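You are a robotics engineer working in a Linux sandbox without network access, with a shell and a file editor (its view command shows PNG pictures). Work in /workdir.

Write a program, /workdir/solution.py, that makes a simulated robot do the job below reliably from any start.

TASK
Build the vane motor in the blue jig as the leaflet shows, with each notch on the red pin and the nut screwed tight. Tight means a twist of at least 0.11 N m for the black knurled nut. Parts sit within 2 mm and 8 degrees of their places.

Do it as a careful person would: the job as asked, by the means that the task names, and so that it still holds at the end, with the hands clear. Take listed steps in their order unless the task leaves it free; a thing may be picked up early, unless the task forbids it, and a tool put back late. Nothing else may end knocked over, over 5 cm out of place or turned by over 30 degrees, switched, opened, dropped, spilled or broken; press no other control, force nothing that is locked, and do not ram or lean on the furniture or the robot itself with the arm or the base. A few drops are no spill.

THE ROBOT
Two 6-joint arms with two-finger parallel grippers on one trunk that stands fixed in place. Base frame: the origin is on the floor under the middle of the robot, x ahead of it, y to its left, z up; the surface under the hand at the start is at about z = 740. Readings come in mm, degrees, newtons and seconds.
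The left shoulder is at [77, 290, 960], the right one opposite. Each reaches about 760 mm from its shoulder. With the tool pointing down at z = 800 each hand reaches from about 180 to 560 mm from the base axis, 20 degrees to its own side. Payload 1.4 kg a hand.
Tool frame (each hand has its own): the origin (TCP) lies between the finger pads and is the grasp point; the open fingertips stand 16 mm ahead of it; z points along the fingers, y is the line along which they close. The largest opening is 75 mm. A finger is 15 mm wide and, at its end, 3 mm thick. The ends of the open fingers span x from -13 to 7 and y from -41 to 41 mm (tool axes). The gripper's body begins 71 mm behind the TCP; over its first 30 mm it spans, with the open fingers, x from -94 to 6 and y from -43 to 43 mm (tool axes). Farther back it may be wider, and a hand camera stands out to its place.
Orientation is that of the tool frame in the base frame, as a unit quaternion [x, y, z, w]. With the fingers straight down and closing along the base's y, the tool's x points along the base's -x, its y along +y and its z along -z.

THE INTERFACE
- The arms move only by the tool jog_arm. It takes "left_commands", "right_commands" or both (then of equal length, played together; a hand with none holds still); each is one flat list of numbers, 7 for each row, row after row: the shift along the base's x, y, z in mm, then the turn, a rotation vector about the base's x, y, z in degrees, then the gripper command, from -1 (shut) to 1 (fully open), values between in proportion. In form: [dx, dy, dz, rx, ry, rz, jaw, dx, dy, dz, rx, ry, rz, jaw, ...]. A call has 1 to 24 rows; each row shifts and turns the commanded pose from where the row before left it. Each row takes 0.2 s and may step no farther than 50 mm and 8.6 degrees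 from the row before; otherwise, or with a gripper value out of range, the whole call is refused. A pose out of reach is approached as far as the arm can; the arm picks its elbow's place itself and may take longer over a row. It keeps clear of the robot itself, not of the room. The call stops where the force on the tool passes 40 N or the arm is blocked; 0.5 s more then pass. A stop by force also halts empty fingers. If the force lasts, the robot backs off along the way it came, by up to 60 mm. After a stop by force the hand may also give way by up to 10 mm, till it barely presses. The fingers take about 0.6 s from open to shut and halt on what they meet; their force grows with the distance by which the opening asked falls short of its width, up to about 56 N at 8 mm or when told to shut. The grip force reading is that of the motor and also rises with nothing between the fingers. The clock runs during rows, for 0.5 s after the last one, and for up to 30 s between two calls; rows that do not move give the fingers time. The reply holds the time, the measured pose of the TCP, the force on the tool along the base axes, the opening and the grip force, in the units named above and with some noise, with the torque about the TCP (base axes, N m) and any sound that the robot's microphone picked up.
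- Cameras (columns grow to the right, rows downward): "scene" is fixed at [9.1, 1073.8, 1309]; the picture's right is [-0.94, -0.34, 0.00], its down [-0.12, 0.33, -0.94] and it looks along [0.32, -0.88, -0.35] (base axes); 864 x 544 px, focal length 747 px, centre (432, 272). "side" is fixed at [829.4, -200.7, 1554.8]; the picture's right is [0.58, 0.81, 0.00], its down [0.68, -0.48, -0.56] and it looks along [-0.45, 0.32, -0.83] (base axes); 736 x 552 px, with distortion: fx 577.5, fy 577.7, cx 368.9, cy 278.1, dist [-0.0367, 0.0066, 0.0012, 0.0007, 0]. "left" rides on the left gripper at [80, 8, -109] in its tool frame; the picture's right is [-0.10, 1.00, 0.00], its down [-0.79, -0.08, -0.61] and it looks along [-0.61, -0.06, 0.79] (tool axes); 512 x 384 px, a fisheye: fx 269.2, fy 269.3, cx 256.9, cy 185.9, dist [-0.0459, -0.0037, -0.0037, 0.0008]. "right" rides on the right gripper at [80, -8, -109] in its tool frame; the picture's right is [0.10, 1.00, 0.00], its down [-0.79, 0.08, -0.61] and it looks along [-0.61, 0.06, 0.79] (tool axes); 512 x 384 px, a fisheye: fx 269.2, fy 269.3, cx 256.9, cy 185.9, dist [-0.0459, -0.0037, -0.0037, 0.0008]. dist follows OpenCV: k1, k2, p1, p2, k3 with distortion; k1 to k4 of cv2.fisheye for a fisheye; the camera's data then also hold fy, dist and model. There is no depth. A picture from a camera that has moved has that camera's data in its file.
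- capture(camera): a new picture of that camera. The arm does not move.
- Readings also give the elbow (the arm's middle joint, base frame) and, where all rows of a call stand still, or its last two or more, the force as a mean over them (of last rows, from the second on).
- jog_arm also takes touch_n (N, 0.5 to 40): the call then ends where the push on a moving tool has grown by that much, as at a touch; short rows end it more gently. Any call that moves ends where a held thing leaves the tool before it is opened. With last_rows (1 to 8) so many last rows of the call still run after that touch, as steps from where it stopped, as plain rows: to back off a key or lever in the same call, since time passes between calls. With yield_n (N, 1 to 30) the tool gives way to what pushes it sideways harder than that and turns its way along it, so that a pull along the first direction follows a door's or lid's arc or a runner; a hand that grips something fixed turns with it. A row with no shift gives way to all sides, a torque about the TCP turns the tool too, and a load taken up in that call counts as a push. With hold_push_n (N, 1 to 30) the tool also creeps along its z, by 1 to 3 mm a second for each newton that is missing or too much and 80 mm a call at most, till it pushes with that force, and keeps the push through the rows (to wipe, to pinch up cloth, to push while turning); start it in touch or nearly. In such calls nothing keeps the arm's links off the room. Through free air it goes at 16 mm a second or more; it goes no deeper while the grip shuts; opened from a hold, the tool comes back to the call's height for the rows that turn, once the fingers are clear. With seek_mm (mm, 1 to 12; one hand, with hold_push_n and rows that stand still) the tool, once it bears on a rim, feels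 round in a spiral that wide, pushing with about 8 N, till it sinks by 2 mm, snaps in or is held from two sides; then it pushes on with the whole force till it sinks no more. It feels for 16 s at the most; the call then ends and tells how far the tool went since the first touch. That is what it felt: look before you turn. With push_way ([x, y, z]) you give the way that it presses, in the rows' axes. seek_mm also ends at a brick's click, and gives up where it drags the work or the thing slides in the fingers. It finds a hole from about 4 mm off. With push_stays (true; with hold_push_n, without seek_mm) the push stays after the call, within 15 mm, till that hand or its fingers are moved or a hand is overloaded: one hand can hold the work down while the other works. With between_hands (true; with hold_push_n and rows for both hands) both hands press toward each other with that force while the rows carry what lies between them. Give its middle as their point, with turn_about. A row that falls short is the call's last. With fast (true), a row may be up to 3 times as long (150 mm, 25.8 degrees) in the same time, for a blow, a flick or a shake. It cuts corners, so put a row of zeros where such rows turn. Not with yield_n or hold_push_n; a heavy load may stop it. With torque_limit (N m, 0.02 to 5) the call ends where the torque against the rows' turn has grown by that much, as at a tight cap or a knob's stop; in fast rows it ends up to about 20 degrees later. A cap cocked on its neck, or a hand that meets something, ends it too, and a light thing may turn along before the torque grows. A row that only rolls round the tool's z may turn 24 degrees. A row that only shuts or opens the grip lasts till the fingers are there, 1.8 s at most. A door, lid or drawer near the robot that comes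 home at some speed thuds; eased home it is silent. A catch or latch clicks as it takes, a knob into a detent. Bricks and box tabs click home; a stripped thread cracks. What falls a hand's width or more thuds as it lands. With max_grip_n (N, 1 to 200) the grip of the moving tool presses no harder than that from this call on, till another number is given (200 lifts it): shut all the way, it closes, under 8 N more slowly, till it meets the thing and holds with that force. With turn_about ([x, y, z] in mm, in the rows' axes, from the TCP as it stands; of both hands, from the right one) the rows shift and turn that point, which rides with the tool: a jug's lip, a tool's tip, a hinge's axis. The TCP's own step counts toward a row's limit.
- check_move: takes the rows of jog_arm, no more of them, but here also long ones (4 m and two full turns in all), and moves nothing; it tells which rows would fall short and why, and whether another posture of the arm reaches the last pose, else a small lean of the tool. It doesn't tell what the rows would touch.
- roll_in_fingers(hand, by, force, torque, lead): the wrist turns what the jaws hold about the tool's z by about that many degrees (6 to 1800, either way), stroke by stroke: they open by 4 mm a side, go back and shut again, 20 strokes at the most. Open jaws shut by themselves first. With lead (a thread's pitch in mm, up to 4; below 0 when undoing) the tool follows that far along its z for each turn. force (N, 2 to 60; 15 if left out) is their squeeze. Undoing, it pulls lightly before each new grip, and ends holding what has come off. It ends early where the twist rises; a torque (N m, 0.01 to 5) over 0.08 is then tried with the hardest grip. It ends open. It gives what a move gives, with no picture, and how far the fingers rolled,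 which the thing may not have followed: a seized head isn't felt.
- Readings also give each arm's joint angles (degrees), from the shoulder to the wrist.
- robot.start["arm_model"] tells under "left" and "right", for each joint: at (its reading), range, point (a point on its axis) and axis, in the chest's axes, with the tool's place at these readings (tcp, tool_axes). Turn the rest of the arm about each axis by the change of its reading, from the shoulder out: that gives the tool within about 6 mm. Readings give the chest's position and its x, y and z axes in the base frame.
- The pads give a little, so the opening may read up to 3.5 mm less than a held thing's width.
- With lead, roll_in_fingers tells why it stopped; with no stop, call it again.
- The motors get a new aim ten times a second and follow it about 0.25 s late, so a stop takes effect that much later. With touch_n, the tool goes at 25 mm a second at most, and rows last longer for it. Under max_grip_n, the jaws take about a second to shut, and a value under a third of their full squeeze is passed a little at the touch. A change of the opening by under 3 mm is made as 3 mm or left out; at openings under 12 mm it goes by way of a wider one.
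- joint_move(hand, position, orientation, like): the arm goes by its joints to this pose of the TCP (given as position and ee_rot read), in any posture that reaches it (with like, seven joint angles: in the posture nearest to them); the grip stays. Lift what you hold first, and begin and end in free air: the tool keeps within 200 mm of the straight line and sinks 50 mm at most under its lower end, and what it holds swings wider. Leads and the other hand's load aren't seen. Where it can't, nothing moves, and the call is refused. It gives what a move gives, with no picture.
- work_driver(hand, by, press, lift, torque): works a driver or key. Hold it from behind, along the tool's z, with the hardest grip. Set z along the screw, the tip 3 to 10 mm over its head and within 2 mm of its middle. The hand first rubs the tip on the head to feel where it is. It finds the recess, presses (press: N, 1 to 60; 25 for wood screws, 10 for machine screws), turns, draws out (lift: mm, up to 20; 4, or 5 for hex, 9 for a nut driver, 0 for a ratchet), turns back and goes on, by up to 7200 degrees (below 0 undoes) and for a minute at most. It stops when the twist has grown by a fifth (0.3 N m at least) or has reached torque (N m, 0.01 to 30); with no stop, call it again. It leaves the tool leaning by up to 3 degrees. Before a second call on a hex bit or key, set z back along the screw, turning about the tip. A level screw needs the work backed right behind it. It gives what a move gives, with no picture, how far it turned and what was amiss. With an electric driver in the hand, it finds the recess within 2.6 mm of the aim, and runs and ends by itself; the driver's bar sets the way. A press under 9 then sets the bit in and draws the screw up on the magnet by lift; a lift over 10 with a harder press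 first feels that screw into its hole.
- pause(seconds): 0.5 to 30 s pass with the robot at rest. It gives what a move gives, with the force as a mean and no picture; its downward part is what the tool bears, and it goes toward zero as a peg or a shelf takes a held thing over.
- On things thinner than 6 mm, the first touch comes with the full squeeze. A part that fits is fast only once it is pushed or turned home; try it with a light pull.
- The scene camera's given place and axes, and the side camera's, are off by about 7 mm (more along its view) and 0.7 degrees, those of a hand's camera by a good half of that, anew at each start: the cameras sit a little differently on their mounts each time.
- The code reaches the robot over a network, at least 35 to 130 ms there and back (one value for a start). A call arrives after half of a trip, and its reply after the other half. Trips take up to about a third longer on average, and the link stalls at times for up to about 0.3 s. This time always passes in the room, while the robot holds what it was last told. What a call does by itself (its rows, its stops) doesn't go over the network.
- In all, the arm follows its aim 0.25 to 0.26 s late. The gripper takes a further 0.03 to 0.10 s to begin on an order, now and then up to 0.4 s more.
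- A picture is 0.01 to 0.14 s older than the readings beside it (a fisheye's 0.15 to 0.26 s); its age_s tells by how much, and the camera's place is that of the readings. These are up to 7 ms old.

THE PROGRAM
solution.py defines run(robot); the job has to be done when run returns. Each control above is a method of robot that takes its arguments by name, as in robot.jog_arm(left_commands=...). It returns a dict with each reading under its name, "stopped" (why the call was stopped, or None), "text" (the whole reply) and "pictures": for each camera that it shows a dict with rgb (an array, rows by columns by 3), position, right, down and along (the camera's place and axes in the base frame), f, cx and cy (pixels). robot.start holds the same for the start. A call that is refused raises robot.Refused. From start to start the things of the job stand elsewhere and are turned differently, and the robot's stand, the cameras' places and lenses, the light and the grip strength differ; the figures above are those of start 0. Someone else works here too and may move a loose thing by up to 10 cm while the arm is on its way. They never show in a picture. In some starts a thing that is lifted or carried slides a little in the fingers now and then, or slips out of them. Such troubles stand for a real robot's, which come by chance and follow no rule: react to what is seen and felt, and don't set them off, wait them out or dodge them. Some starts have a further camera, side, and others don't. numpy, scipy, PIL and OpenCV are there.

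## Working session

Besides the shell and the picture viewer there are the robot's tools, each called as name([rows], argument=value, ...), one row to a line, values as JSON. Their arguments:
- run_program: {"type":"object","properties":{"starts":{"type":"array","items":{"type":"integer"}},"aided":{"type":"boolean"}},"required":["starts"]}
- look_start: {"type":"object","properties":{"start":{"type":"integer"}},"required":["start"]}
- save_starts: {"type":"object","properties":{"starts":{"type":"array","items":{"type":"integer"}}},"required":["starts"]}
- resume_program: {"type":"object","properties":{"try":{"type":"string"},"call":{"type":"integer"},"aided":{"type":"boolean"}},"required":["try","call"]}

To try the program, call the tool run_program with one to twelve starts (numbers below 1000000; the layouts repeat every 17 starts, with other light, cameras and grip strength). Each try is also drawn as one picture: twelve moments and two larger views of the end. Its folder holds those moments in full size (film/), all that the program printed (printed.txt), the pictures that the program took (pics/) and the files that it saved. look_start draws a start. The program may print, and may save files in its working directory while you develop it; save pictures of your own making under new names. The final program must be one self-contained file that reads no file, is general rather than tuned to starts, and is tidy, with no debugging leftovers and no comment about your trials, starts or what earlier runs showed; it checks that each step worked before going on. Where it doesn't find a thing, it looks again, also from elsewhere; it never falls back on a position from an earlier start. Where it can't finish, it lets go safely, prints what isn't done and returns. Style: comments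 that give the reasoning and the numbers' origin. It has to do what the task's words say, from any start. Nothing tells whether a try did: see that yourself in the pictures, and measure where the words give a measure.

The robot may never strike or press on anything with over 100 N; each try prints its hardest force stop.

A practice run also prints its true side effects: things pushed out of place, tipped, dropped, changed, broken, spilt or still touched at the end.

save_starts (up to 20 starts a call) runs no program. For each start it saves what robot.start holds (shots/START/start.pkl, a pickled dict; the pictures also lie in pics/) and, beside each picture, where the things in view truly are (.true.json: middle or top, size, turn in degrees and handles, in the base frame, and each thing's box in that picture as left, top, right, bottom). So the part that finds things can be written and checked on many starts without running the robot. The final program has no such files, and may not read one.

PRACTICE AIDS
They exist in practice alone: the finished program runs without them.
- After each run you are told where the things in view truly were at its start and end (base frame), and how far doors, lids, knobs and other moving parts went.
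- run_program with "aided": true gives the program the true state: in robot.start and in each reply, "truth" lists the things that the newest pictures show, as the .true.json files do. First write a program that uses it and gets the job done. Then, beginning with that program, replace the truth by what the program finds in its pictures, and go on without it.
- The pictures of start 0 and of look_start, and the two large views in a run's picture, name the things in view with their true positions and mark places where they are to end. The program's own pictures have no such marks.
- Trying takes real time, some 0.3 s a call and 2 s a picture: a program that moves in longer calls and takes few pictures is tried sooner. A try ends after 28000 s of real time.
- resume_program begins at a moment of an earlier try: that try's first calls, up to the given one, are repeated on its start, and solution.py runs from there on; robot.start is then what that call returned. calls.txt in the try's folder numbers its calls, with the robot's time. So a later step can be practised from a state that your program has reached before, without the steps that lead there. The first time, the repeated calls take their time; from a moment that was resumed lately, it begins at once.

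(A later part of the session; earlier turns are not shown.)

```bash
cd /workdir && sed -n 1,290p src/g_job.py
```

```text
# ---------------------------------------------------------------- taking a thing and seating it

def report(twist):  # DEBUG
    return (twist * [1, 1, 1, 57.3, 57.3, 57.3]).round(1)  # DEBUG


SIGHT = rotation([0, -np.arctan2(80, 125), 0])  # tool axes, turned so that z runs from the camera to the fingertips


class Hole:
    """Where round the believed place the way in may lie, given the spots that were tried in vain."""

    SPOTS = np.stack(np.meshgrid(*[np.arange(-3, 3.1, 0.25)] * 2), -1).reshape(-1, 2)

    def __init__(self, play):
        self.play, self.chance = play, np.exp(-0.5 * (self.SPOTS ** 2).sum(1))

    def missed(self, spot):
        self.chance *= 1 - 0.6 * np.exp(-0.5 * (((self.SPOTS - spot) / self.play) ** 2).sum(1))

    def likeliest(self):
        return self.SPOTS[self.chance.argmax()]


class Hand:
    """One arm's dealings with one thing."""

    def __init__(self, bench, way):
        self.bench, self.way, self.arm, self.thing = bench, way, way.arm, way.thing
        self.shape, self.part = way.thing.shape, PARTS[way.thing.shape]
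        self.held = self.gripped = inverse(way.hold)  # the thing in the tool frame: now, and at the grip
        self.jig = bench.calibration.jig  # as this hand's newest picture shows it
        self.seat, self.touched = way.seat, False
        self.place = inverse(self.jig) @ way.seat.frame

    def holding(self):
        """The pads give, so the opening reads up to 3.5 mm under the width."""
        return self.arm.jaw == -1 and max(1.5, self.part.width - 4.5) < self.arm.opening < self.part.width + 2

    def hover(self):
        """Looks down on the thing from the safe height."""
        self.bench.call(self.arm)
        self.arm.set_jaw(75)
        frame = self.thing.frame
        self.arm.travel(raised(frame @ self.way.hold, max(30, SAFE - frame[2, 3] - self.part.tips)))
        if not self.bench.check_round(self.thing, self.arm.look()):
            self.thing.balked.append(heading(self.arm.tool()))
            raise Lost(f'the {self.shape.name} is not where it was')

    def feel_bench(self):
        """Finds a small thing's distance: it lies where the line of sight meets the bench that the tips touch."""
        arm = self.arm
        if arm.touch_down(raised(self.thing.frame @ self.way.hold, -self.part.tips)):
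            picture = arm.look()
            level = min(carry(picture.tool, picture.fingers.corners(side))[:, 2].min() for side in (1, -1))
            sight = self.thing.frame[:3, 3] - picture.camera[:3, 3]
            guess = pose(sight * (level - self.thing.frame[2, 3]) / sight[2]) @ self.thing.frame
            fit = best_fit(self.shape, search(self.shape, guess, picture, 4, 0.8) + [guess], picture,
                           spread([3, 3, 0.1], 0.3), blockers=self.bench.things(self.thing))
            print('   felt', fit.count, round(fit.support, 2), report(gap(self.thing.frame, fit.frame)), 'level', round(level, 1), arm.reply[arm.hand + '_ft_force'])  # DEBUG
            if fit.support > 0.5:
                self.bench.update(self.thing, fit.frame)

    def close_in(self):
        """Brings the open fingers round the thing, until they stand well for the grip.

        The fingers centre the thing between them, and the picture tells where it sits along
        them. But a thin part needs the right height, and a vane needs the right corner.
        """
        arm, part, goal = self.arm, self.part, self.thing.frame @ self.way.hold
        allowed = np.array([1.2, 2.5, 3.0] if self.shape is VANE else [2.0, 2.5, 1.2 if part.top - part.tips < 8 else 2.5])
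        for attempt in range(7):
            miss = gap(goal, arm.tool())
            along = miss[:3] @ upright(0, 0, 0, heading(arm.tool()))[:3, :3] + 1.5 * UP * (self.shape is VANE)
            print('   at', along.round(1), report(miss)[3:])  # DEBUG
            if (np.abs(along) < allowed * (1 + attempt / 5)).all():
                return
            if attempt > 0 and along[2] > 6:
                break
            if np.abs(along[:2]).max() < 4 and abs(along[2]) < allowed[2]:
                arm.peck(goal, TIPS.mean(0), 0, False)
            else:
                arm.drop_in(goal)
        self.thing.balked.append(heading(goal))
        raise Trouble(f'the fingers do not get round the {self.shape.name}')

    def take(self):
        arm, part, hold = self.arm, self.part, self.way.hold
        arm.set_jaw(part.wide)
        arm.travel(raised(self.thing.frame @ hold, part.top - part.tips + 11))
        before = self.thing.frame
        if not self.bench.check(self.thing, arm.look(), 10):
            raise Lost(f'the {self.shape.name} is not where it was')
        if abs(yaw_of(inverse(before) @ self.thing.frame)) > 20:
            raise Trouble(f'the {self.shape.name} is turned otherwise than it seemed from above')
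        if part.small and self.thing.frame[2, 3] < TABLE + 10:
            self.feel_bench()
            arm.drop_in(self.thing.frame @ hold)
        else:
            arm.line(self.thing.frame @ hold, 50)
        self.close_in()
        arm.grip(0)
        arm.play(max_grip_n=200)
        print('   gripped', arm.opening, arm.reply[arm.hand + '_finger_force'])  # DEBUG
        picture = arm.look()
        if not self.holding():
            self.thing.balked.append(heading(picture.tool))
            raise Lost(f'the fingers shut without the {self.shape.name}')
        if self.thing.slot is not None:
            self.bench.check(self.thing, picture, 4)
        self.gripped = inverse(picture.tool) @ self.thing.frame
        self.gripped[1, 3] = 0
        self.see_held(picture, [(pose(SIGHT[:, 0] * x), 0.05) for x in (-3, -1.5, 1.5, 3)], 0)
        if self.shape in PLATES:
            frame = picture.tool @ self.held
            self.held = inverse(picture.tool) @ to_notch(frame, picture, frame)
        self.gripped = self.held
        self.thing.slot, self.thing.balked, arm.load = None, [], part.weight

    def see_held(self, picture, changes, strictness):
        """Measures how the thing sits in the fingers: as at the grip, or after one of the changes.

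        The smaller the thing, the less one picture tells about its distance, so there each fit
        keeps to its guess. A change has to earn its handicap in support, and each millimetre
        by which a guess needs correcting counts against it by the strictness.
        """
        if not self.holding():
            raise Lost(f'the {self.shape.name} is not in the fingers')
        doubt, axes = spread([1.2, 0.5, self.part.width / 100], [1, 1.5, 1.5]), picture.tool[:3, :3] @ SIGHT
        self.held, least = self.gripped, 0
        for change, handicap in [(np.eye(4), 0), *changes] * (self.shape is not VANE):  # a vane hardly shows
            guess = picture.tool @ change @ self.gripped
            fit = Fit(self.shape, guess, [picture], doubt, axes)
            merit = fit.support - handicap - strictness * abs(gap(guess, fit.frame)[:3] @ axes[:, 0])
            if handicap == 0 or merit > least and fit.support > 0.5: print('   held', fit.count, round(fit.support, 2), report(gap(self.gripped, inverse(picture.tool) @ fit.frame)), 'total', report(gap(inverse(self.way.hold), inverse(picture.tool) @ fit.frame)), 'anew' * (handicap > 0), round(merit, 2))  # DEBUG
            if merit > least and fit.support > 0.5:
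                self.held, least = inverse(picture.tool) @ fit.frame, merit
            if handicap == 0 and merit > 0.75:
                break
        LOG.notes.append(('held', len(LOG.log), self.shape.name, inverse(picture.camera) @ picture.tool @ self.held, inverse(picture.camera) @ picture.tool @ self.gripped))  # DEBUG

    def see_jig(self, picture, span=0):
        """Fits the jig, so that the arm's remaining errors drop out of the place of the seat."""
        blockers = self.bench.stack(self.jig) + [Thing(self.shape, picture.tool @ self.held)] * self.holding()
        guesses = [self.jig] + (search(JIG, self.jig, picture, span, 1.5) if span else [])
        fit = best_fit(JIG, guesses, picture, spread(3, 0.7), blockers=blockers, reach=6)
        print('   jig', fit.count, round(fit.support, 2), report(gap(self.jig, fit.frame)), 'tilt', round(tilt_of(fit.frame), 2))  # DEBUG
        LOG.notes.append(('jig', len(LOG.log), 'jig', inverse(picture.camera) @ fit.frame))  # DEBUG
        if fit.support > 0.5:
            self.jig = fit.frame
        if self.shape is VANE:  # the rotor has some play in its socket
            rotor = self.bench.built[2]
            blockers = [thing for thing in blockers if thing.shape is not ROTOR]
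            fit = Fit(ROTOR, self.jig @ rotor.frame, [picture], spread([0.7, 0.7, 0.3], [0.2, 0.2, 4]), blockers=blockers)
            print('   rotor', fit.count, round(fit.support, 2), report(gap(self.jig @ rotor.frame, fit.frame)))  # DEBUG
            if fit.support > 0.6:
                frame = inverse(self.jig) @ fit.frame
                frame = upright(*np.clip(frame[:2, 3], -0.8, 0.8), rotor.frame[2, 3], yaw_of(frame))
                self.place, rotor.frame = frame @ inverse(rotor.frame) @ self.place, frame

    def see(self, span=0):
        """The thing may slide toward the fingertips, and once it has met something, swing between the pads."""
        picture, middle = self.arm.look(), pose(TIPS.mean(0))
        slides = [(pose(UP * slide), 0.05) for slide in (2, 4, 6)]
        swings = [(moved(middle, np.radians([0, 0, 0, 0, swing, 0])) @ inverse(middle), 0.1)
                  for swing in (-20, -12, -6, 6, 12, 20) if self.touched]
        self.see_held(picture, slides + swings, 0.2)
        self.see_jig(picture, span)
        drift = self.way.hold @ self.held
        if tilt_of(drift) > 10 or (self.part.period and abs(yaw_of(drift)) > 15):
            raise Trouble(f'the {self.shape.name} sits askew in the fingers')

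    def target(self, rise, spot=(0, 0)):
        """The tool's pose that holds the thing this far over its seat."""
        return self.jig @ raised(self.place, rise) @ pose((*spot, 0)) @ inverse(self.held)

    def miss(self):
        """How far the thing is from its seat, as a twist in the seat's axes."""
        return gap(np.eye(4), inverse(self.jig @ self.place) @ self.arm.tool() @ self.held)

    def approach(self):
        """Looks from well over the jig, and comes down to the gate; the aim is set right before anything is near."""
        arm, seat = self.arm, self.seat
        arm.travel(self.target(seat.clear + 16), self.part.tips)
        self.see(8)
        arm.follow([arm.reaching(self.target(rise)) for rise in sorted({seat.gate + 5, seat.clear + 5})[::-1]], 60)
        self.see()

    def press(self, ledge):
        """Follows the thing down for as long as it sinks, and returns the height at which it stops."""
        while max(0.5, self.seat.aim + 2.5) < (rise := self.miss()[2]) < ledge - 1:
            ledge = rise
            self.arm.line(self.target(max(rise - 14, self.seat.aim)), 40, False)
            print('  lower', report(self.miss()), self.arm.reply[self.arm.hand + '_ft_force'])  # DEBUG
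        return rise

    def insert(self):
        """Pecks at the gate until the thing goes in, and so on at every later ledge, until it is seated."""
        arm, seat = self.arm, self.seat
        self.approach()
        ledge, hole, blocked = seat.gate, Hole(seat.play), False
        for attempt in range(24):
            miss, spot = self.miss(), hole.likeliest()
            askew = np.hypot(*(miss[:2] - spot)) > 3.5 or np.degrees(np.hypot(*miss[3:5])) > (3 if self.shape is VANE else 1.5) + attempt / 8
            print('  over', round(ledge, 1), report(miss), spot, 'askew' * int(askew), 'high' * int(miss[2] > seat.gate + 11))  # DEBUG
            if miss[2] > seat.gate + 11:  # it has come down on the end of the thread
                self.approach()
                continue
            if askew:
                arm.drop_in(self.target(ledge + 4, spot))
            else:
                lift = blocked or miss[2] < ledge + 1.5
                arm.peck(self.target(ledge, spot), self.held[:3, 3], min(8, ledge - seat.aim), lift)
                self.touched = True
                print('  peck', report(self.miss()), arm.reply[arm.hand + '_ft_force'])  # DEBUG
                if (rise := self.press(ledge)) < ledge - 2.5:
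                    ledge, hole = rise, Hole(seat.play)
            blocked = not askew
            self.see()
            # The fingers may be what stops it: a thing that stays a little high, but right
            # over its seat, is let go in the end, and the look afterward decides.
            miss = self.miss()
            if miss[2] < seat.loose + 1.5 * (attempt > 5 and np.hypot(*miss[:2]) < 0.8):
                return
            if blocked:
                hole.missed(miss[:2])
        raise Trouble(f'the {self.shape.name} does not go in')

    def set_down(self, seat):
        """Stands the thing on the bench, going down until it no longer follows."""
        self.place = inverse(self.jig) @ seat.frame
        self.arm.travel(self.target(12), 35)  # of all things the rotor hangs lowest
        self.arm.touch_down(self.target(0))
        print('  set down', report(gap(self.jig @ self.place, self.arm.tool() @ self.held)), self.arm.reply[self.arm.hand + '_ft_force'], np.degrees(self.arm.joints).round())  # DEBUG
        self.let_go(self.part.wide)

    def put_aside(self):
        """Stands the thing at the free place that this grip reaches best."""
        grips, obstacles = self.way.grips, self.bench.obstacles(self.thing)
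        tables = [(grips.taking(stop, obstacles)[self.way.grip[0]], stop) for stop in self.bench.stops(self.thing)]
        costs, stop = min(tables, key=lambda pair: pair[0].min())
        self.set_down(Seat(stop @ upright(0, 0, 0, (costs.argmin() - self.way.grip[1]) * grips.step)))

    def let_go(self, opening):
        """Opens the fingers and draws them straight up, clear of the thing."""
        arm = self.arm
        self.thing.frame = arm.tool() @ self.held
        self.bench.update(self.thing, self.thing.frame)
        arm.load = 0
        arm.grip(opening)
        arm.line(raised(arm.tool(), max(25, self.shape.high[2] - self.part.tips + 10)), 60)
        arm.grip(75)
        arm.play()

    def lies_home(self, picture):
        """Whether a picture shows the part in its seat. If it shows it higher up, that place is kept."""
        home, blockers = self.jig @ self.place, [Thing(JIG, self.jig), *self.bench.stack(self.jig)]
        if self.shape is VANE:  # its edges are lost in the slot's, but its red top is plain
            top = carry(home, [[x, y, 23.6] for x in range(-4, 5, 2) for y in (-1, 0, 1)])
            red = picture.red(top) & picture.in_view(top, blockers)
            print('  placed', red.sum(), round(red.mean(), 2), report(np.zeros(6)), [(t['centre'], t['yaw'], t['tilt']) for t in LOG.log[-1][2].get('truth', []) if 'vane' in t['name'] and t['centre'][2] > 770])  # DEBUG
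            LOG.notes.append(('placed', len(LOG.log), 'vane'))  # DEBUG
            return red.sum() >= 4
        fit = best_fit(self.shape, [raised(home, rise) for rise in (0, 2, 4, 7)], picture,
                       spread([0.7, 0.7, 1.5], [2, 2, 4]), blockers=blockers)
        print('  placed', fit.count, round(fit.support, 2), report(gap(home, fit.frame)), [(t['centre'], t['yaw'], t['tilt']) for t in LOG.log[-1][2].get('truth', []) if t['name'].split()[-1] in self.shape.name and t['centre'][2] > 760])  # DEBUG
        LOG.notes.append(('placed', len(LOG.log), self.shape.name, inverse(picture.camera) @ fit.frame))  # DEBUG
        if fit.support < 0.5:
            return False
        if self.shape is NUT:  # the bearing has much its outline; only the nut is a third as bright as the plate
            top, plate = (picture.colours(carry(fit.frame, hoop(*circle)))[:, 0] for circle in ((9, 16), (24, -11)))
            if np.median(top) > 0.42 * np.percentile(plate, 75):
                return False
        self.bench.update(self.thing, fit.frame)
        if self.shape is ROTOR:  # its square has some play in the socket
            self.place = self.place @ upright(0, 0, 0, yaw_of(inverse(home) @ fit.frame))
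        return gap(home, fit.frame)[2] < 2

    def verify(self):
        """Looks whether the part lies home, if need be from more sides; if so it counts as built in."""
        for view in [None, *self.bench.views_of(self.arm, self.jig @ self.place, 3)]:
            if view is not None:
                self.arm.travel(view)
            picture = self.arm.look()
            self.see_jig(picture, 0 if view is None else 8)
            if self.lies_home(picture):
                self.bench.loose.remove(self.thing)
                self.bench.built.append(Thing(self.shape, upright(*self.place[:3, 3], yaw_of(self.place))))
                return
        raise Trouble(f'the {self.shape.name} does not lie home')
```

```bash
cd /workdir && sed -n 290,540p src/g_job.py
```

```text
        raise Trouble(f'the {self.shape.name} does not lie home')


class Spanner(Hand):
    """Screws the nut down in strokes, as far round as an arm can go without letting go."""

    TRAVEL, PITCH = 8, 1.25  # from where the nut catches down to the bearing, and of the thread
    OPENING = 50
    # The robot's stop goes by the torque beyond its own friction, so 0.16 N m pass the 0.11 asked.
    # At this squeeze the pads slip near 0.27 N m, which keeps a late stop from harming the thread.
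    TORQUE, SQUEEZE = 0.16, 40

    def __init__(self, bench):
        grips, frame = Grips(bench.arms, NUT), raised(bench.calibration.jig @ bench.built.pop().frame, -self.TRAVEL)
        grip, sweep = grips.longest_turn(frame, (0, self.TRAVEL), self.OPENING, bench.obstacles())
        super().__init__(bench, Way(0, Thing(NUT, frame), grips, grip, Seat(frame)))
        self.sweep, self.rise = min(sweep - YAW_STEP, 200), self.TRAVEL
        self.idle = [0.1]  # torque readings of strokes that ran free: the wrist's own friction
        print('== spanner call', LOG.base + len(LOG.log), self.arm.hand, grips.kinds[grip[0]][1:], 'cost 0 sweep', self.sweep)  # DEBUG
        if self.sweep < 40:
            raise Trouble('no arm can turn the nut')

    def arc(self, end, rise):
        """Joint waypoints round the shaft, to this many degrees clockwise from the start of a stroke."""
        start = wrapped(-yaw_of(inverse(self.jig @ self.place) @ self.arm.tool() @ self.held) - 100) + 100
        return [self.arm.reaching(self.jig @ self.place @ upright(0, 0, rise, -angle) @ self.way.hold)
                for angle in np.linspace(start, end, int(abs(end - start) / 10) + 2)[1:]]

    def measure(self):
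        """Finds how high the nut still stands, and brings the open fingers round it."""
        picture = self.arm.look()
        self.see_jig(picture, 6)
        seat = self.jig @ self.place
        fit = best_fit(NUT, [raised(seat, self.rise + change) for change in (0, -2, 2)], picture, spread([0.4, 0.4, 3], 0.3))
        if fit.support > 0.45:
            self.rise = np.clip(gap(seat, fit.frame)[2], 0, self.TRAVEL)
        print('  nut', fit.count, round(fit.support, 2), round(gap(seat, fit.frame)[2], 1), 'hand', report(self.miss()), [(t['centre'][2], t['yaw']) for t in LOG.log[-1][2].get('truth', []) if 'nut' in t['name']])  # DEBUG
        for _ in range(3):
            if np.abs(self.miss()[:3] - UP * self.rise).max() > 2.5:
                self.arm.drop_in(self.target(self.rise))

    def stroke(self, degrees, speed):
        """Grips, turns, lets go and turns back; tells whether the nut resisted."""
        arm = self.arm
        arm.grip(0)
        arm.play(max_grip_n=self.SQUEEZE)
        if not self.holding():
            raise Trouble('the fingers shut without the nut')
        self.rise = max(0, self.rise - degrees / 360 * self.PITCH)
        stop = arm.follow(self.arc(degrees, self.rise - 1), speed, False, torque_limit=self.TORQUE)
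        # The robot may miss a twist that rises within a row; then the reading at the end shows it.
        twist = arm.reply[arm.hand + '_ft_torque'][2]
        resisted = 'torque' in stop or 'left the tool' in stop or twist > np.median(self.idle) + self.TORQUE
        self.idle += [twist] * (not stop and not resisted)
        resisted &= self.holding()  # fingers that have slid off the top tell nothing
        print('   stroke', degrees, report(self.miss()), arm.reply[arm.hand + '_ft_force'], twist, arm.opening, arm.reply[arm.hand + '_finger_force'], stop[:90] or None)  # DEBUG
        arm.grip(self.OPENING)
        arm.play()
        arm.follow(self.arc(0, self.rise))
        return resisted

    def tighten(self):
        """The nut is tight when it is seen down on the bearing and resists two strokes in a row.

        Pads that slip fast over the knurl may show little torque, so near the end every
        other stroke is a short, slow one.
        """
        self.bench.call(self.arm)
        self.arm.set_jaw(self.OPENING)
        self.arm.travel(self.target(self.rise + 10))
        self.see_jig(self.arm.look(), 8)
        self.arm.line(self.target(self.rise), 50)
        resisted, short = 0, False
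        for _ in range(int(self.TRAVEL / self.PITCH * 360 / self.sweep) + 24):
            self.measure()
            if resisted > 1 and self.rise < 2:
                return
            if resisted > 3:
                raise Trouble(f'the nut jams {self.rise:.0f} mm over the bearing')
            short = resisted > 0 or (self.rise < 1.2 and not short)
            resisted = resisted + 1 if self.stroke(*((30, 20) if short else (self.sweep, 160))) else 0
        raise Trouble('the nut does not get tight')


# ---------------------------------------------------------------- the job

def stacked(height, clear, gate, loose=1.5):
    """A seat on the jig's axis, from heights over the bench."""
    return Seat(upright(0, 0, height), clear - height, gate - height, loose)


# The leaflet's order. The posts end at 67, the rotor's body at 57.5, its shaft at 70.5, its thread
# at 84. The fingers cannot follow the upper bearing into its pocket, nor a vane into its slot:
# those are let go once they are guided, and slide the rest of the way.
STEPS = [(BEARING, stacked(21, 67, 24, 1.6)), (LOWER_PLATE, stacked(24, 67, 67)), (ROTOR, stacked(8, 34, 34)),
         (CYLINDER, stacked(34, 84, 67)), *[(VANE, Seat(None, 23.3, 23.3, 19.5, 17, (1.0, 0.5)))] * 4,
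         (UPPER_PLATE, stacked(58, 84, 70.5)), (BEARING, stacked(63, 84, 70.5, 5)), (NUT, stacked(79, 84, 84, 2.5))]
PATIENCE = 12  # mishaps in one job, after which it is given up


class Job:
    def __init__(self, robot):
        self.arms = [Arm(robot, hand) for hand in ('left', 'right')]
        self.bench = Bench(self.arms)
        self.hand, self.spanner, self.failures = None, None, 0

    def seats(self, shape, seat):
        """The places that are still open for this shape."""
        jig = self.bench.calibration.jig
        if shape is FALLEN:  # it is first stood up on the bench, and taken anew from there
            rotor = next(thing for thing in self.bench.loose if thing.shape is FALLEN)
            return [Seat(stop @ upright(0, 0, 0, yaw) @ inverse(FALLEN.posture))
                    for stop in self.bench.stops(rotor) for yaw in (0, 180)]
        if shape is not VANE:
            return [seat.at(jig @ seat.frame)]
        slots = [self.bench.built[2].frame @ upright(0, 0, 26.2, yaw) @ pose((14.7, 0, 0)) for yaw in range(0, 360, 90)]
        return [seat.at(jig @ slot) for slot in slots if all(apart(slot, part.frame) > 7 for part in self.bench.built)]

    def plan(self, shape, seat):
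        """The next move: straight into the jig, or if that is too awkward, to a stop on the bench."""
        bench, grips, seats = self.bench, Grips(self.arms, shape), self.seats(shape, seat)
        things = [thing for thing in bench.loose if thing.shape is shape]
        things = [thing for thing in things if apart(thing.frame, bench.calibration.jig) < 45] or things
        taking = [grips.taking(thing.frame, bench.obstacles(thing), thing.balked) for thing in things]
        putting = [grips.putting(seat, bench.obstacles(things[0])) for seat in seats]
        ways = [[grips.best_way(thing, seat, take, put, grips.turns()) for seat, put in zip(seats, putting)]
                for thing, take in zip(things, taking)]
        # The vanes are paired with the slots so that none is left with a slot that it cannot reach.
        count = min(len(things), len(seats))
        pairings = [list(zip(some, others)) for some in itertools.combinations(range(len(things)), count)
                    for others in itertools.permutations(range(len(seats)), count)]
        pairs = min(pairings, key=lambda pairs: sum(min(ways[t][s].cost, 20) for t, s in pairs))
        t, s = min(pairs, key=lambda pair: ways[pair[0]][pair[1]].cost)
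        best, thing, put = ways[t][s], things[t], putting[s] if shape is VANE else np.min(putting, axis=0)
        # A stop is a second move, which counts as much as a cost of 3.
        if best.cost > taking[t].min() + put.min() + 3:
            for stop in bench.stops(thing):
                stopping = grips.taking(stop, bench.obstacles(thing))
                way = grips.by_way_of(thing, Seat(stop), taking[t], stopping, put)
                way.cost += 3
                best = min(best, way, key=lambda way: way.cost)
        if best.cost == np.inf and self.arms[0].bend > 15:
            for arm in self.arms:  # better a shaky arm than none
                arm.bend -= 7
            return self.plan(shape, seat)
        if best.cost == np.inf:
            raise Trouble(f'no arm can bring the {shape.name} to the jig')
        best.taking = taking[t][best.grip]
        return best

    def move(self, shape, seat):
        """Makes one move; the plan is made anew if the close look shows things otherwise."""
        if shape is ROTOR and any(thing.shape is FALLEN for thing in self.bench.loose):
            shape = FALLEN
        for _ in range(3):
            way = self.plan(shape, seat)
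            print('==', shape.name, 'call', LOG.base + len(LOG.log), way.arm.hand, way.grips.kinds[way.grip[0]][1:], 'cost', round(way.cost, 1), 'at', way.thing.frame[:2, 3].round(), 'to', way.seat.frame[:3, 3].round(), 'yaws', [round(heading(f @ way.hold)) for f in (way.thing.frame, way.seat.frame)])  # DEBUG
            self.hand = hand = Hand(self.bench, way)
            hand.hover()
            costs = way.grips.taking(way.thing.frame, self.bench.obstacles(way.thing), way.thing.balked)
            if costs[way.grip] < way.taking + 0.8:
                break
        hand.take()
        if way.seat.gate == 0:
            return hand.set_down(way.seat)
        checkpoint(self)  # DEBUG
        hand.insert()
        hand.let_go(hand.part.ajar)
        hand.verify()

    def tighten(self):
        self.hand = self.spanner
        self.hand.tighten()

    def free_hand(self):
        """Takes the working hand up, and stands what it still holds on the bench."""
        hand = self.hand
        if hand is self.spanner or not hand.holding():
            hand.arm.load = 0
            if hand.arm.jaw == -1:
                hand.arm.grip(hand.part.ajar)
            hand.arm.line(raised(hand.arm.tool(), 30), 60, False)
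        else:
            hand.put_aside()

    def recover(self, trouble):
        """Puts things right for another try of the step that went wrong."""
        self.failures += 1
        if self.hand is None or self.failures > PATIENCE:
            raise trouble
        print(f'Trying again, because {trouble}.')
        print('!!', trouble)  # DEBUG
        try:
            self.free_hand()
        except Trouble as further:
            return self.recover(further)
        if isinstance(trouble, Lost) and self.hand is not self.spanner:
            self.bench.seek(self.hand.thing)

    def attempt(self, step, *arguments):
        """Tries one step and tells whether it worked."""
        checkpoint(self)  # DEBUG
        self.hand = None
        try:
            step(*arguments)
        except Trouble as trouble:
            self.recover(trouble)
            return False
        return True

    def build(self):
        self.bench.survey()
        while len(self.bench.built) < len(STEPS):
            if self.spanner: break  # DEBUG
            self.attempt(self.move, *STEPS[len(self.bench.built)])
        if self.spanner: self.bench.built.append(Thing(NUT, raised(self.spanner.place, 8)))  # DEBUG
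        self.spanner = Spanner(self.bench)
        while not self.attempt(self.tighten):
            pass
        self.hand = None

    def left_to_do(self):
        parts = [] if self.spanner else [shape.name for shape, _ in STEPS[len(self.bench.built):]]
        return ', '.join([f'fit the {name}' for name in parts] + ['tighten the nut'])

    def withdraw(self):
        """Stands down whatever is still held, and takes both hands away from the work."""
        if self.hand is not None:
            self.free_hand()
        for arm in self.arms:
            self.bench.park(arm)


def run(robot):
    job = Job(robot) if not RESUME else resumed(robot)
    try:
        job.build()
    except Trouble as trouble:
        print(f'Not done: {job.left_to_do()}. Stopped because {trouble}.')
    try:
        job.withdraw()
    except Trouble as trouble:
        print(f'Not done: take the hands away. Stopped because {trouble}.')
```

```bash
cd /workdir && cat src/d_bench.py && cat src/b_vision.py
```

```text
# ---------------------------------------------------------------- finding things, and calibrating on the jig

CELL = 1.5  # of the maps of the bench
GRID = np.stack(np.meshgrid(np.arange(100, 760, CELL), np.arange(-440, 440, CELL), [0.0],
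                            indexing='ij'), -1)[:, :, 0]
ON_BENCH = spread([6, 6, 2.5], [0.6, 0.6, 6])  # doubt about a thing that stands on the bench


def ring(inner, outer, length=0, yaw=0):
    """A kernel that averages over a ring, or with a length over a band round a line."""
    line = np.arange(-int((outer + length / 2) / CELL), int((outer + length / 2) / CELL) + 1) * CELL
    place = (line[:, None] + 1j * line) * np.exp(-1j * np.radians(yaw))
    distance = np.hypot(np.maximum(np.abs(place.real) - length / 2, 0), place.imag)
    kernel = (distance >= inner) & (distance <= outer)
    return np.float32(kernel / kernel.sum()), np.angle(place)


class Map:
    """A picture laid onto the level plane at some height over the bench.

    Colours are logarithms relative to the green bench's, so light and colour cast drop out.
    """

    def __init__(self, picture, height):
        pixels = picture.project(GRID + UP * (TABLE + height))
        self.rgb = sample(picture.rgb, pixels)
        # What lies far off or at a slant is too coarse to count much.
        far = np.linalg.norm(GRID + UP * TABLE - picture.camera[:3, 3], axis=2)
        self.weight = sample(picture.free, pixels) * np.float32(np.minimum(300 / far, 1) ** 4)
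        colour = np.log(self.rgb + 8)
        near = self.weight > 0.5 * self.weight.max()
        if near.any():
            green = 2 * colour[..., 1] - colour[..., 0] - colour[..., 2]
            colour -= np.median(colour[near & (green >= np.percentile(green[near], 75))], axis=0)
        self.light = colour.mean(2)
        self.warm = colour[..., 0] - colour[..., 2]
        self.red = np.float32(self.rgb[..., 0] > 1.45 * self.rgb[..., 1])
        self.bare = np.float32((self.light < 0.45) & (np.abs(self.warm) < 0.2))
        self.edges = edge_field(self.rgb, 0.8)

    def mean(self, layer, *band):
        kernel = ring(*band)[0]
        seen = self.weight > 0
        return (cv2.filter2D(layer * seen, -1, kernel)
                / np.maximum(cv2.filter2D(np.float32(seen), -1, kernel), 0.6))

    def circle(self, radius):
        """Near 1 at the middle of a circular edge of this radius."""
        kernel, angle = ring(radius - CELL / 2, radius + CELL / 2)
        edges = self.edges * (self.weight > 0)[..., None]
        return -(cv2.filter2D(edges[..., 0], -1, np.float32(kernel * np.cos(2 * angle)))
                 - cv2.filter2D(edges[..., 1], -1, np.float32(kernel * np.sin(2 * angle))))


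# For each shape: the height of its top face, and how much each place of a map looks like it.
# The rotor's slots are edges that run across a circle of 14 mm, and so count below zero.
LOOKS = {
    JIG: (15, lambda m: ramp(m.mean(m.warm, 50, 75) - m.mean(m.warm, 0, 40), 0.1, 1.5)),
    HOLDER: (15, lambda m: np.max([m.mean(m.light, 0, 20, 145, yaw) - m.mean(np.abs(m.light), 34, 44, 145, yaw)
                                   for yaw in range(0, 180, 12)], axis=0) * 1.5),
    LOWER_PLATE: (10, lambda m: m.circle(29) * ramp(m.mean(m.warm, 17, 26), 0.1, 0.4)),
    BEARING: (8, lambda m: m.circle(14) * ramp(m.mean(m.warm, 8.5, 11.5) - m.mean(m.warm, 17, 22), 0, 0.2)
              * ramp(m.mean(m.warm, 17, 25), 0.6, 0.3)),
    CYLINDER: (24, lambda m: (m.circle(29) + cv2.dilate(m.circle(22.4), np.ones((3, 3)))) / 2
               * ramp(m.mean(np.abs(m.warm), 17, 27), 0.5, 0.2)),
    ROTOR: (49.5, lambda m: (m.circle(19.7) - m.circle(14)) * ramp(np.abs(m.mean(m.warm, 8, 18)), 0.6, 0.3)),
    FALLEN: (22, lambda m: 1.5 * m.mean(np.linalg.norm(m.edges, axis=2), 0, 22)
             * ramp(np.abs(m.mean(m.warm, 0, 15)), 0.6, 0.3)),
    VANE: (23, lambda m: ramp(m.mean(m.red, 0, 4), 0.1, 0.5) * ramp(m.mean(m.red, 25, 35), 0.3, 0.1)),
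    NUT: (16, lambda m: m.circle(13.4) * ramp(m.mean(m.light, 0, 12), 0.1, -0.4)),
}
LOOKS[UPPER_PLATE] = LOOKS[LOWER_PLATE]


def candidates(shape, pictures, count, taken=()):
    """The places that look most like the shape in all the pictures together."""
    height, likeness = LOOKS[shape]
    score = weight = 0
    for picture in pictures:
        view = Map(picture, height)
        like = likeness(view)
        if shape.radius < 45:  # the leaflet's drawings of parts have no bench round them
            like = like * ramp(view.mean(view.bare, 32, 48), 0.15, 0.4)
        # The widening lets pictures agree that are a few millimetres at odds.
        score = score + cv2.dilate(np.float32(like), np.ones((3, 3))) * view.weight
        weight = weight + view.weight
    score = cv2.GaussianBlur(score / (weight + 0.3), (0, 0), 1.2)
    for thing in taken:
        if thing.frame[2, 3] < TABLE + 7:
            score[thing.shape.covers(carry(inverse(thing.frame), GRID))] = 0
    places = []
    while len(places) < count and score.max() > 0.1:
        place = GRID.reshape(-1, 3)[score.argmax()]
        places.append((score.max(), upright(*place[:2], TABLE)))
        score[np.linalg.norm(GRID - place, axis=2) < min(1.6 * shape.radius, 70)] = 0
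    return places


class Calibration:
    """Works out both arms' errors, and the jig's place, from pictures of the jig and the fingers."""

    def __init__(self, arms):
        self.arms, self.jig, self.sightings = arms, None, []

    def add(self, picture, fit, of_jig):
        seen = inverse(picture.camera) @ fit.frame
        # Neighbouring samples err alike, hence 1.5 pixels where each is good to a fifth.
        noise = 1.5 ** 2 * np.linalg.inv(fit.information + np.diag(1 / spread(50, 20) ** 2))
        self.sightings.append((picture.arm, picture.joints, seen, noise, of_jig))
        for _ in range(2 if len(self.sightings) > 12 else 4):
            self.improve()
        picture.locate()

    def improve(self):
        """One Gauss-Newton step for the errors of both arms and the jig's x, y and yaw."""
        size = len(ERROR_SIZES)
        prior = 1 / np.r_[ERROR_SIZES, ERROR_SIZES, 100, 100, 1] ** 2
        normal = np.diag(prior)
        pull = -prior * np.r_[self.arms[0].errors, self.arms[1].errors, 0, 0, 0]
        for arm, joints, seen, noise, of_jig in self.sightings:
            tool = arm.truly(joints)
            camera = tool @ arm.eye()
            thing = camera @ seen
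            slopes = np.zeros((6, len(prior)))
            own = slopes[:, size * self.arms.index(arm):]
            own[:, EYE] = lever(thing[:3, 3] - camera[:3, 3]) @ np.kron(np.eye(2), tool[:3, :3])
            if of_jig:
                turns = lever(thing[:3, 3] - tool[:3, 3]) @ arm.chain(arm.true_joints(joints))[1]
                own[:, OFFSET], own[:, SAG], own[:3, BASE] = turns, turns * arm.levers(joints), np.eye(3)
                slopes[[0, 1, 5], [-3, -2, -1]] = -1
                noise = noise + np.radians(0.15) ** 2 * turns @ turns.T  # the joints' play
            error = gap(thing, self.jig if of_jig else tool)
            weight = np.linalg.inv(noise + np.diag(spread(0.25, 0.1) ** 2))
            normal += slopes.T @ weight @ slopes
            pull += slopes.T @ weight @ error
        step = np.linalg.solve(normal, pull)
        for arm, change in zip(self.arms, (step[:size], step[size:-3])):
            arm.errors = arm.errors + change
        if self.jig is not None:
            self.jig = moved(self.jig, np.r_[step[-3:-1], 0, 0, 0, step[-1]])

    def views_of_jig(self, arm):
        return sum(seer is arm and of_jig for seer, *_, of_jig in self.sightings)

    def see_fingers(self, picture):
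        """The open fingers' outline tells where the camera sits on the hand."""
        picture.locate()
        guesses = [picture.tool @ pose((x, y, 0)) for x in (-3, 0, 3) for y in (-3, 0, 3)]
        fit = best_fit(picture.fingers, guesses, picture, spread(4, 0.5), reach=6)
        if fit.support > 0.6:
            self.add(picture, fit, False)

    def find_jig(self, picture):
        """Looks for the jig anywhere in a picture. It has a support over 0.8, its drawing on the leaflet 0.5."""
        picture.locate()
        for _, place in candidates(JIG, [picture], 2):
            found = search(JIG, place, picture, 15, 2.5, range(0, 180, 5))[:2]
            fit = best_fit(JIG, [frame @ upright(0, 0, 0, yaw) for frame in found for yaw in (0, 180)],
                           picture, spread(15, 3), reach=6)
            pin = picture.colours(carry(fit.frame, [[*RED_PIN, z] for z in range(30, 62, 4)]))
            if fit.count > 200 and fit.support > 0.7 and (pin[:, 0] > 1.15 * pin[:, 1]).mean() > 0.6:
                return upright(*fit.frame[:2, 3], TABLE, yaw_of(fit.frame))
        return None

    def see_jig(self, picture):
        """Fits the jig near its known place; an arm's first picture may have it 50 mm off."""
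        picture.locate()
        if picture.shows(carry(self.jig, JIG.points)).mean() > 0.5:
            span, yaws = (14, (0,)) if self.views_of_jig(picture.arm) else (50, (-5, 0, 5))
            fit = best_fit(JIG, search(JIG, self.jig, picture, span, 2.5, yaws)[:2], picture, spread(15, 3), reach=6)
            print('   cal', picture.arm.hand, fit.count, round(fit.support, 2), report(gap(self.jig, fit.frame)))  # DEBUG
            if fit.count > 200 and fit.support > 0.6:
                self.add(picture, fit, True)


# ---------------------------------------------------------------- pictures

def sample(image, pixels, kind=cv2.INTER_LINEAR):
    """The image at a two-dimensional array of pixel positions; zero outside it."""
    return cv2.remap(image, pixels.astype(np.float32), None, kind)


def edge_field(image, blur):
    """Per pixel the cosine and sine of twice the gradient's angle, faded where it is weak."""
    smooth = cv2.GaussianBlur(image, (0, 0), blur)
    dx, dy = (cv2.Sobel(smooth, cv2.CV_32F, *order, scale=1 / 8) for order in ((1, 0), (0, 1)))
    xx, yy, xy = (dx * dx).sum(2), (dy * dy).sum(2), (dx * dy).sum(2)
    return np.dstack([xx - yy, 2 * xy]) / (xx + yy + 12)[..., None]


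class Picture:
    """One picture of a hand camera. Its place follows the arm's newest calibration."""

    def __init__(self, arm, data):
        self.arm, self.lens = arm, data
        self.rgb = data['rgb'].astype(np.float32)
        self.joints = arm.joints
        self.fingers = Fingers(arm.opening)
        self.edges = edge_field(self.rgb, 0.9)
        self.free = self.free_part()
        self.locate()

    def locate(self):
        self.tool = self.arm.truly(self.joints)
        self.camera = self.tool @ self.arm.eye()

    def free_part(self):
        """1 where neither the gripper (all rows from 268 on) nor the lens's rim shows."""
        rows, columns = np.indices(self.rgb.shape[:2])
        hidden = (rows > 268) | (np.hypot(columns - self.lens['cx'], rows - self.lens['cy']) > 262)
        hidden = hidden.astype(np.uint8)
        for side in (1, -1):
            corners = self.through_lens(carry(inverse(self.arm.eye()), self.fingers.corners(side)))
            for k in range(0, len(corners) - 3, 3):
                cv2.fillConvexPoly(hidden, cv2.convexHull(np.int32(corners[k:k + 6].round())), 1)
        hidden[[0, -1]] = hidden[:, [0, -1]] = 1
        return 1 - cv2.dilate(hidden, np.ones((5, 5))).astype(np.float32)

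    def drift(self, earlier):
        """By how many pixels the scene has moved since an earlier picture."""
        before, now = (np.uint8(picture.rgb.mean(2)) for picture in (earlier, self))
        corners = cv2.goodFeaturesToTrack(before, 60, 0.02, 8, mask=np.uint8(self.free))
        if corners is None:
            return 0
        found = cv2.calcOpticalFlowPyrLK(before, now, corners, None)[0]
        return np.percentile(np.linalg.norm(found - corners, axis=2), 70)  # a held thing stays put

    def through_lens(self, points):
        radius = np.hypot(points[..., 0], points[..., 1]) + 1e-9
        angle = np.minimum(np.arctan2(radius, points[..., 2]), 1.4)
        scale = angle * np.polyval([*self.lens['dist'][::-1], 1], angle * angle) / radius
        return np.stack([self.lens['f'] * scale * points[..., 0] + self.lens['cx'],
                         self.lens['fy'] * scale * points[..., 1] + self.lens['cy']], -1)

    def project(self, points):
        return self.through_lens(carry(inverse(self.camera), points))

    def shows(self, points):
        return sample(self.free, self.project(points)[None])[0] > 0.9

    def colours(self, points):
        return sample(self.rgb, self.project(points)[None])[0]

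    def red(self, points):
        """Which points show the vanes' red: 1.7 to 2.4 times their green, where bronze has 1.2."""
        colours = self.colours(points)
        return (colours[:, 0] > 1.45 * colours[:, 1]) & self.shows(points)

    def in_view(self, points, blockers):
        """Which points none of the blockers hides."""
        free = np.ones(len(points), bool)
        for thing in blockers:
            if free.any():
                local = inverse(thing.frame)
                free[free] = ~thing.shape.hides(carry(local, points[free]), carry(local, self.camera[:3, 3]))
        return free

    def across(self, points, tangents):
        """Pixels of edge points, the edges' normals there, and the pixels per mm along them."""
        pixels = self.project(points)
        along = (self.project(points + 0.01 * tangents) - pixels) / 0.01
        length = np.linalg.norm(along, axis=1) + 1e-9
        return pixels, along[:, ::-1] * [1, -1] / length[:, None], length

    def nearest_edges(self, pixels, normals, reach):
        """How far along each normal the likeliest edge lies, and how strong it is."""
        steps = np.arange(-reach - 1, reach + 1.01, 0.5)
        line = pixels[:, None] + normals[:, None] * steps[:, None]
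        profile = sum(sample(self.rgb, line + k * normals[:, None, ::-1] * [1, -1], cv2.INTER_CUBIC)
                      for k in (-1, 0, 1)) / 3
        change = (profile[:, 3:] - profile[:, :-3]) / 1.5
        slope = np.linalg.norm(change, axis=2)
        before, peak, after = slope[:, :-2], slope[:, 1:-1], slope[:, 2:]
        strength = np.where((peak > before) & (peak >= after) & (peak > 3.5), peak, 0)
        offset = steps[1:-4] + 0.75 + np.clip(
            0.25 * (before - after) / np.minimum(before - 2 * peak + after, -1e-6), -0.5, 0.5)
        # The lens spreads the brighter side over the darker one by up to a quarter pixel.
        offset += 0.17 * np.sign(change.sum(2))[:, 1:-1] * np.minimum(strength / 40, 1.5)
        merit = strength / (strength + 10) * np.exp(-0.5 * (offset / (0.6 * reach)) ** 2)
        best = np.arange(len(pixels)), merit.argmax(1)
        return offset[best], strength[best]


def usable_edges(shape, frame, picture, blockers):
    """The shape's edge samples that nothing hides and no neighbouring edge blurs."""
    points, tangents, source = shape.seen_from(carry(inverse(frame), picture.camera[:3, 3]))
    world = carry(frame, points)
    good = picture.shows(world) | isinstance(shape, Fingers)
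    good[good] = picture.in_view(world[good], blockers)
    pixels, normals, length = picture.across(world[good], tangents[good] @ frame[:3, :3].T)
    aside = np.abs(normals @ pixels.T - (normals * pixels).sum(1)[:, None])
    close = np.linalg.norm(pixels[:, None] - pixels, axis=2) ** 2 - aside ** 2 < 1.6 ** 2
    blurred = (close & (aside > 0.7) & (aside < 2.8)).any(1)
    # From afar that leaves too little of a bearing, but its rings blur alike on all sides.
    good[good] = ~(blurred & (blurred.sum() < 0.6 * len(blurred))) & (length > 0.3)
    return points[good], tangents[good], source[good]


class Fit:
    """Pulls a shape from a guessed pose onto the edges in some pictures.

    doubt holds the guess's six standard deviations along the given axes. The
    results are frame, information (of the pictures alone, for one pixel of
    noise), count of samples, and support, the share of them that found an edge.
    """

    def __init__(self, shape, guess, pictures, doubt, axes=np.eye(3), blockers=(), reach=4):
        turn = np.kron(np.eye(2), axes)
        prior = turn @ np.diag(1 / doubt ** 2) @ turn.T
        self.frame = guess
        for number, pixels in enumerate((reach, reach, 3, 2, 2)):
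            if number % 2 == 0:
                edges = [usable_edges(shape, self.frame, p, blockers) for p in pictures]
            rows = [self.measure(p, *e, pixels) for p, e in zip(pictures, edges) if len(e[0])]
            rows = np.concatenate(rows) if rows else np.zeros((0, 9))
            slopes, offset, strength, self.source = rows[:, :6], *rows[:, 6:].T
            twist = np.zeros(6)
            for width in (0.5 * pixels, 0.3 * pixels, 0.2 * pixels):
                weight = strength / (strength + 15) / (1 + ((offset - slopes @ twist) / width) ** 2)
                self.information = slopes.T * weight @ slopes
                twist = np.linalg.solve(self.information + prior,
                                        slopes.T @ (weight * offset) + prior @ gap(self.frame, guess))
            self.frame = moved(self.frame, twist)
        self.found = (strength > 0) & (np.abs(offset - slopes @ twist) < 0.8)
        self.count = len(rows)
        self.support = self.found.sum() / (self.count + 5)

    def measure(self, picture, points, tangents, source, reach):
        world = carry(self.frame, points)
        pixels, normals, _ = picture.across(world, tangents @ self.frame[:3, :3].T)
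        slopes = np.stack([((picture.project(world + 0.01 * way) - pixels) * normals).sum(1) / 0.01
                           for way in np.eye(3)], 1)
        return np.column_stack([slopes, np.cross(world - self.frame[:3, 3], slopes),
                                *picture.nearest_edges(pixels, normals, reach), source])

    def support_of(self, prism):
        own = self.source == prism
        return self.found[own].sum() / (own.sum() + 3)


def best_fit(shape, guesses, picture, doubt, **options):
    """Edges lie a few pixels apart, so a fit may catch on the wrong one; several starts cure that."""
    return max((Fit(shape, guess, [picture], doubt, **options) for guess in guesses),
               key=lambda fit: fit.support)


def search(shape, guess, picture, span, step, yaws=(0,), most=120):
    """Poses round the guess, one for each yaw, the best match of the outline first."""
    line = np.linspace(-span, span, 2 * int(span / step) + 1)
    shifts = np.stack(np.meshgrid(line, line, [0]), -1).reshape(-1, 3)
    results = []
    for yaw in yaws:
        frame = guess @ upright(0, 0, 0, yaw)
        points, tangents = (rows[::len(rows) // most + 1]
                            for rows in shape.profile(carry(inverse(frame), picture.camera[:3, 3])))
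        points = carry(frame, points)
        x, y = picture.across(points, tangents @ frame[:3, :3].T)[1].T
        pixels = picture.project(points + shifts[:, None])
        free = sample(picture.free, pixels)
        agreement = (sample(picture.edges, pixels) * np.c_[x * x - y * y, 2 * x * y]).sum(2)
        score = (agreement * free).sum(1) / (free.sum(1) + len(points) / 4)  # a glimpse is not a match
        results.append((score.max(), pose(shifts[score.argmax()]) @ frame))
    return [frame for _, frame in sorted(results, key=lambda result: -result[0])]


def to_notch(frame, picture, otherwise):
    """A plate's frame, turned to where the picture shows its notch, or else as the other frame is.

    The notch has too few edge samples for a fit, but over its 13 degrees the colour at the
    rim differs from that of the face just inside: by 0.3 and more, against 0.15 by chance.
    """
    angles = np.arange(-180, 180, 0.5)
    rings = [carry(frame, hoop(radius, 10, angles)) for radius in (22, 23, 25.7, 26.6, 27.5)]
    colours = np.log([picture.colours(points) + 10 for points in rings])
    change = np.linalg.norm(colours[2:] - colours[:2].mean(0), axis=2).mean(0)
    change /= change + 0.3
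    plain = 1.6 * (uniform_filter1d(change, 25, mode='wrap') - uniform_filter1d(change, 67, mode='wrap'))
    hidden = uniform_filter1d(1.0 * ~picture.shows(rings[-1]), 41, mode='wrap') > 0.01
    plain = uniform_filter1d(plain, 5, mode='wrap') * ~hidden
    print('   notch', angles[plain.argmax()], round(plain.max(), 2), 'before', round(yaw_of(inverse(frame) @ otherwise), 1))  # DEBUG
    return frame @ upright(0, 0, 0, angles[plain.argmax()] if plain.max() > 0.24 else yaw_of(inverse(frame) @ otherwise))
```

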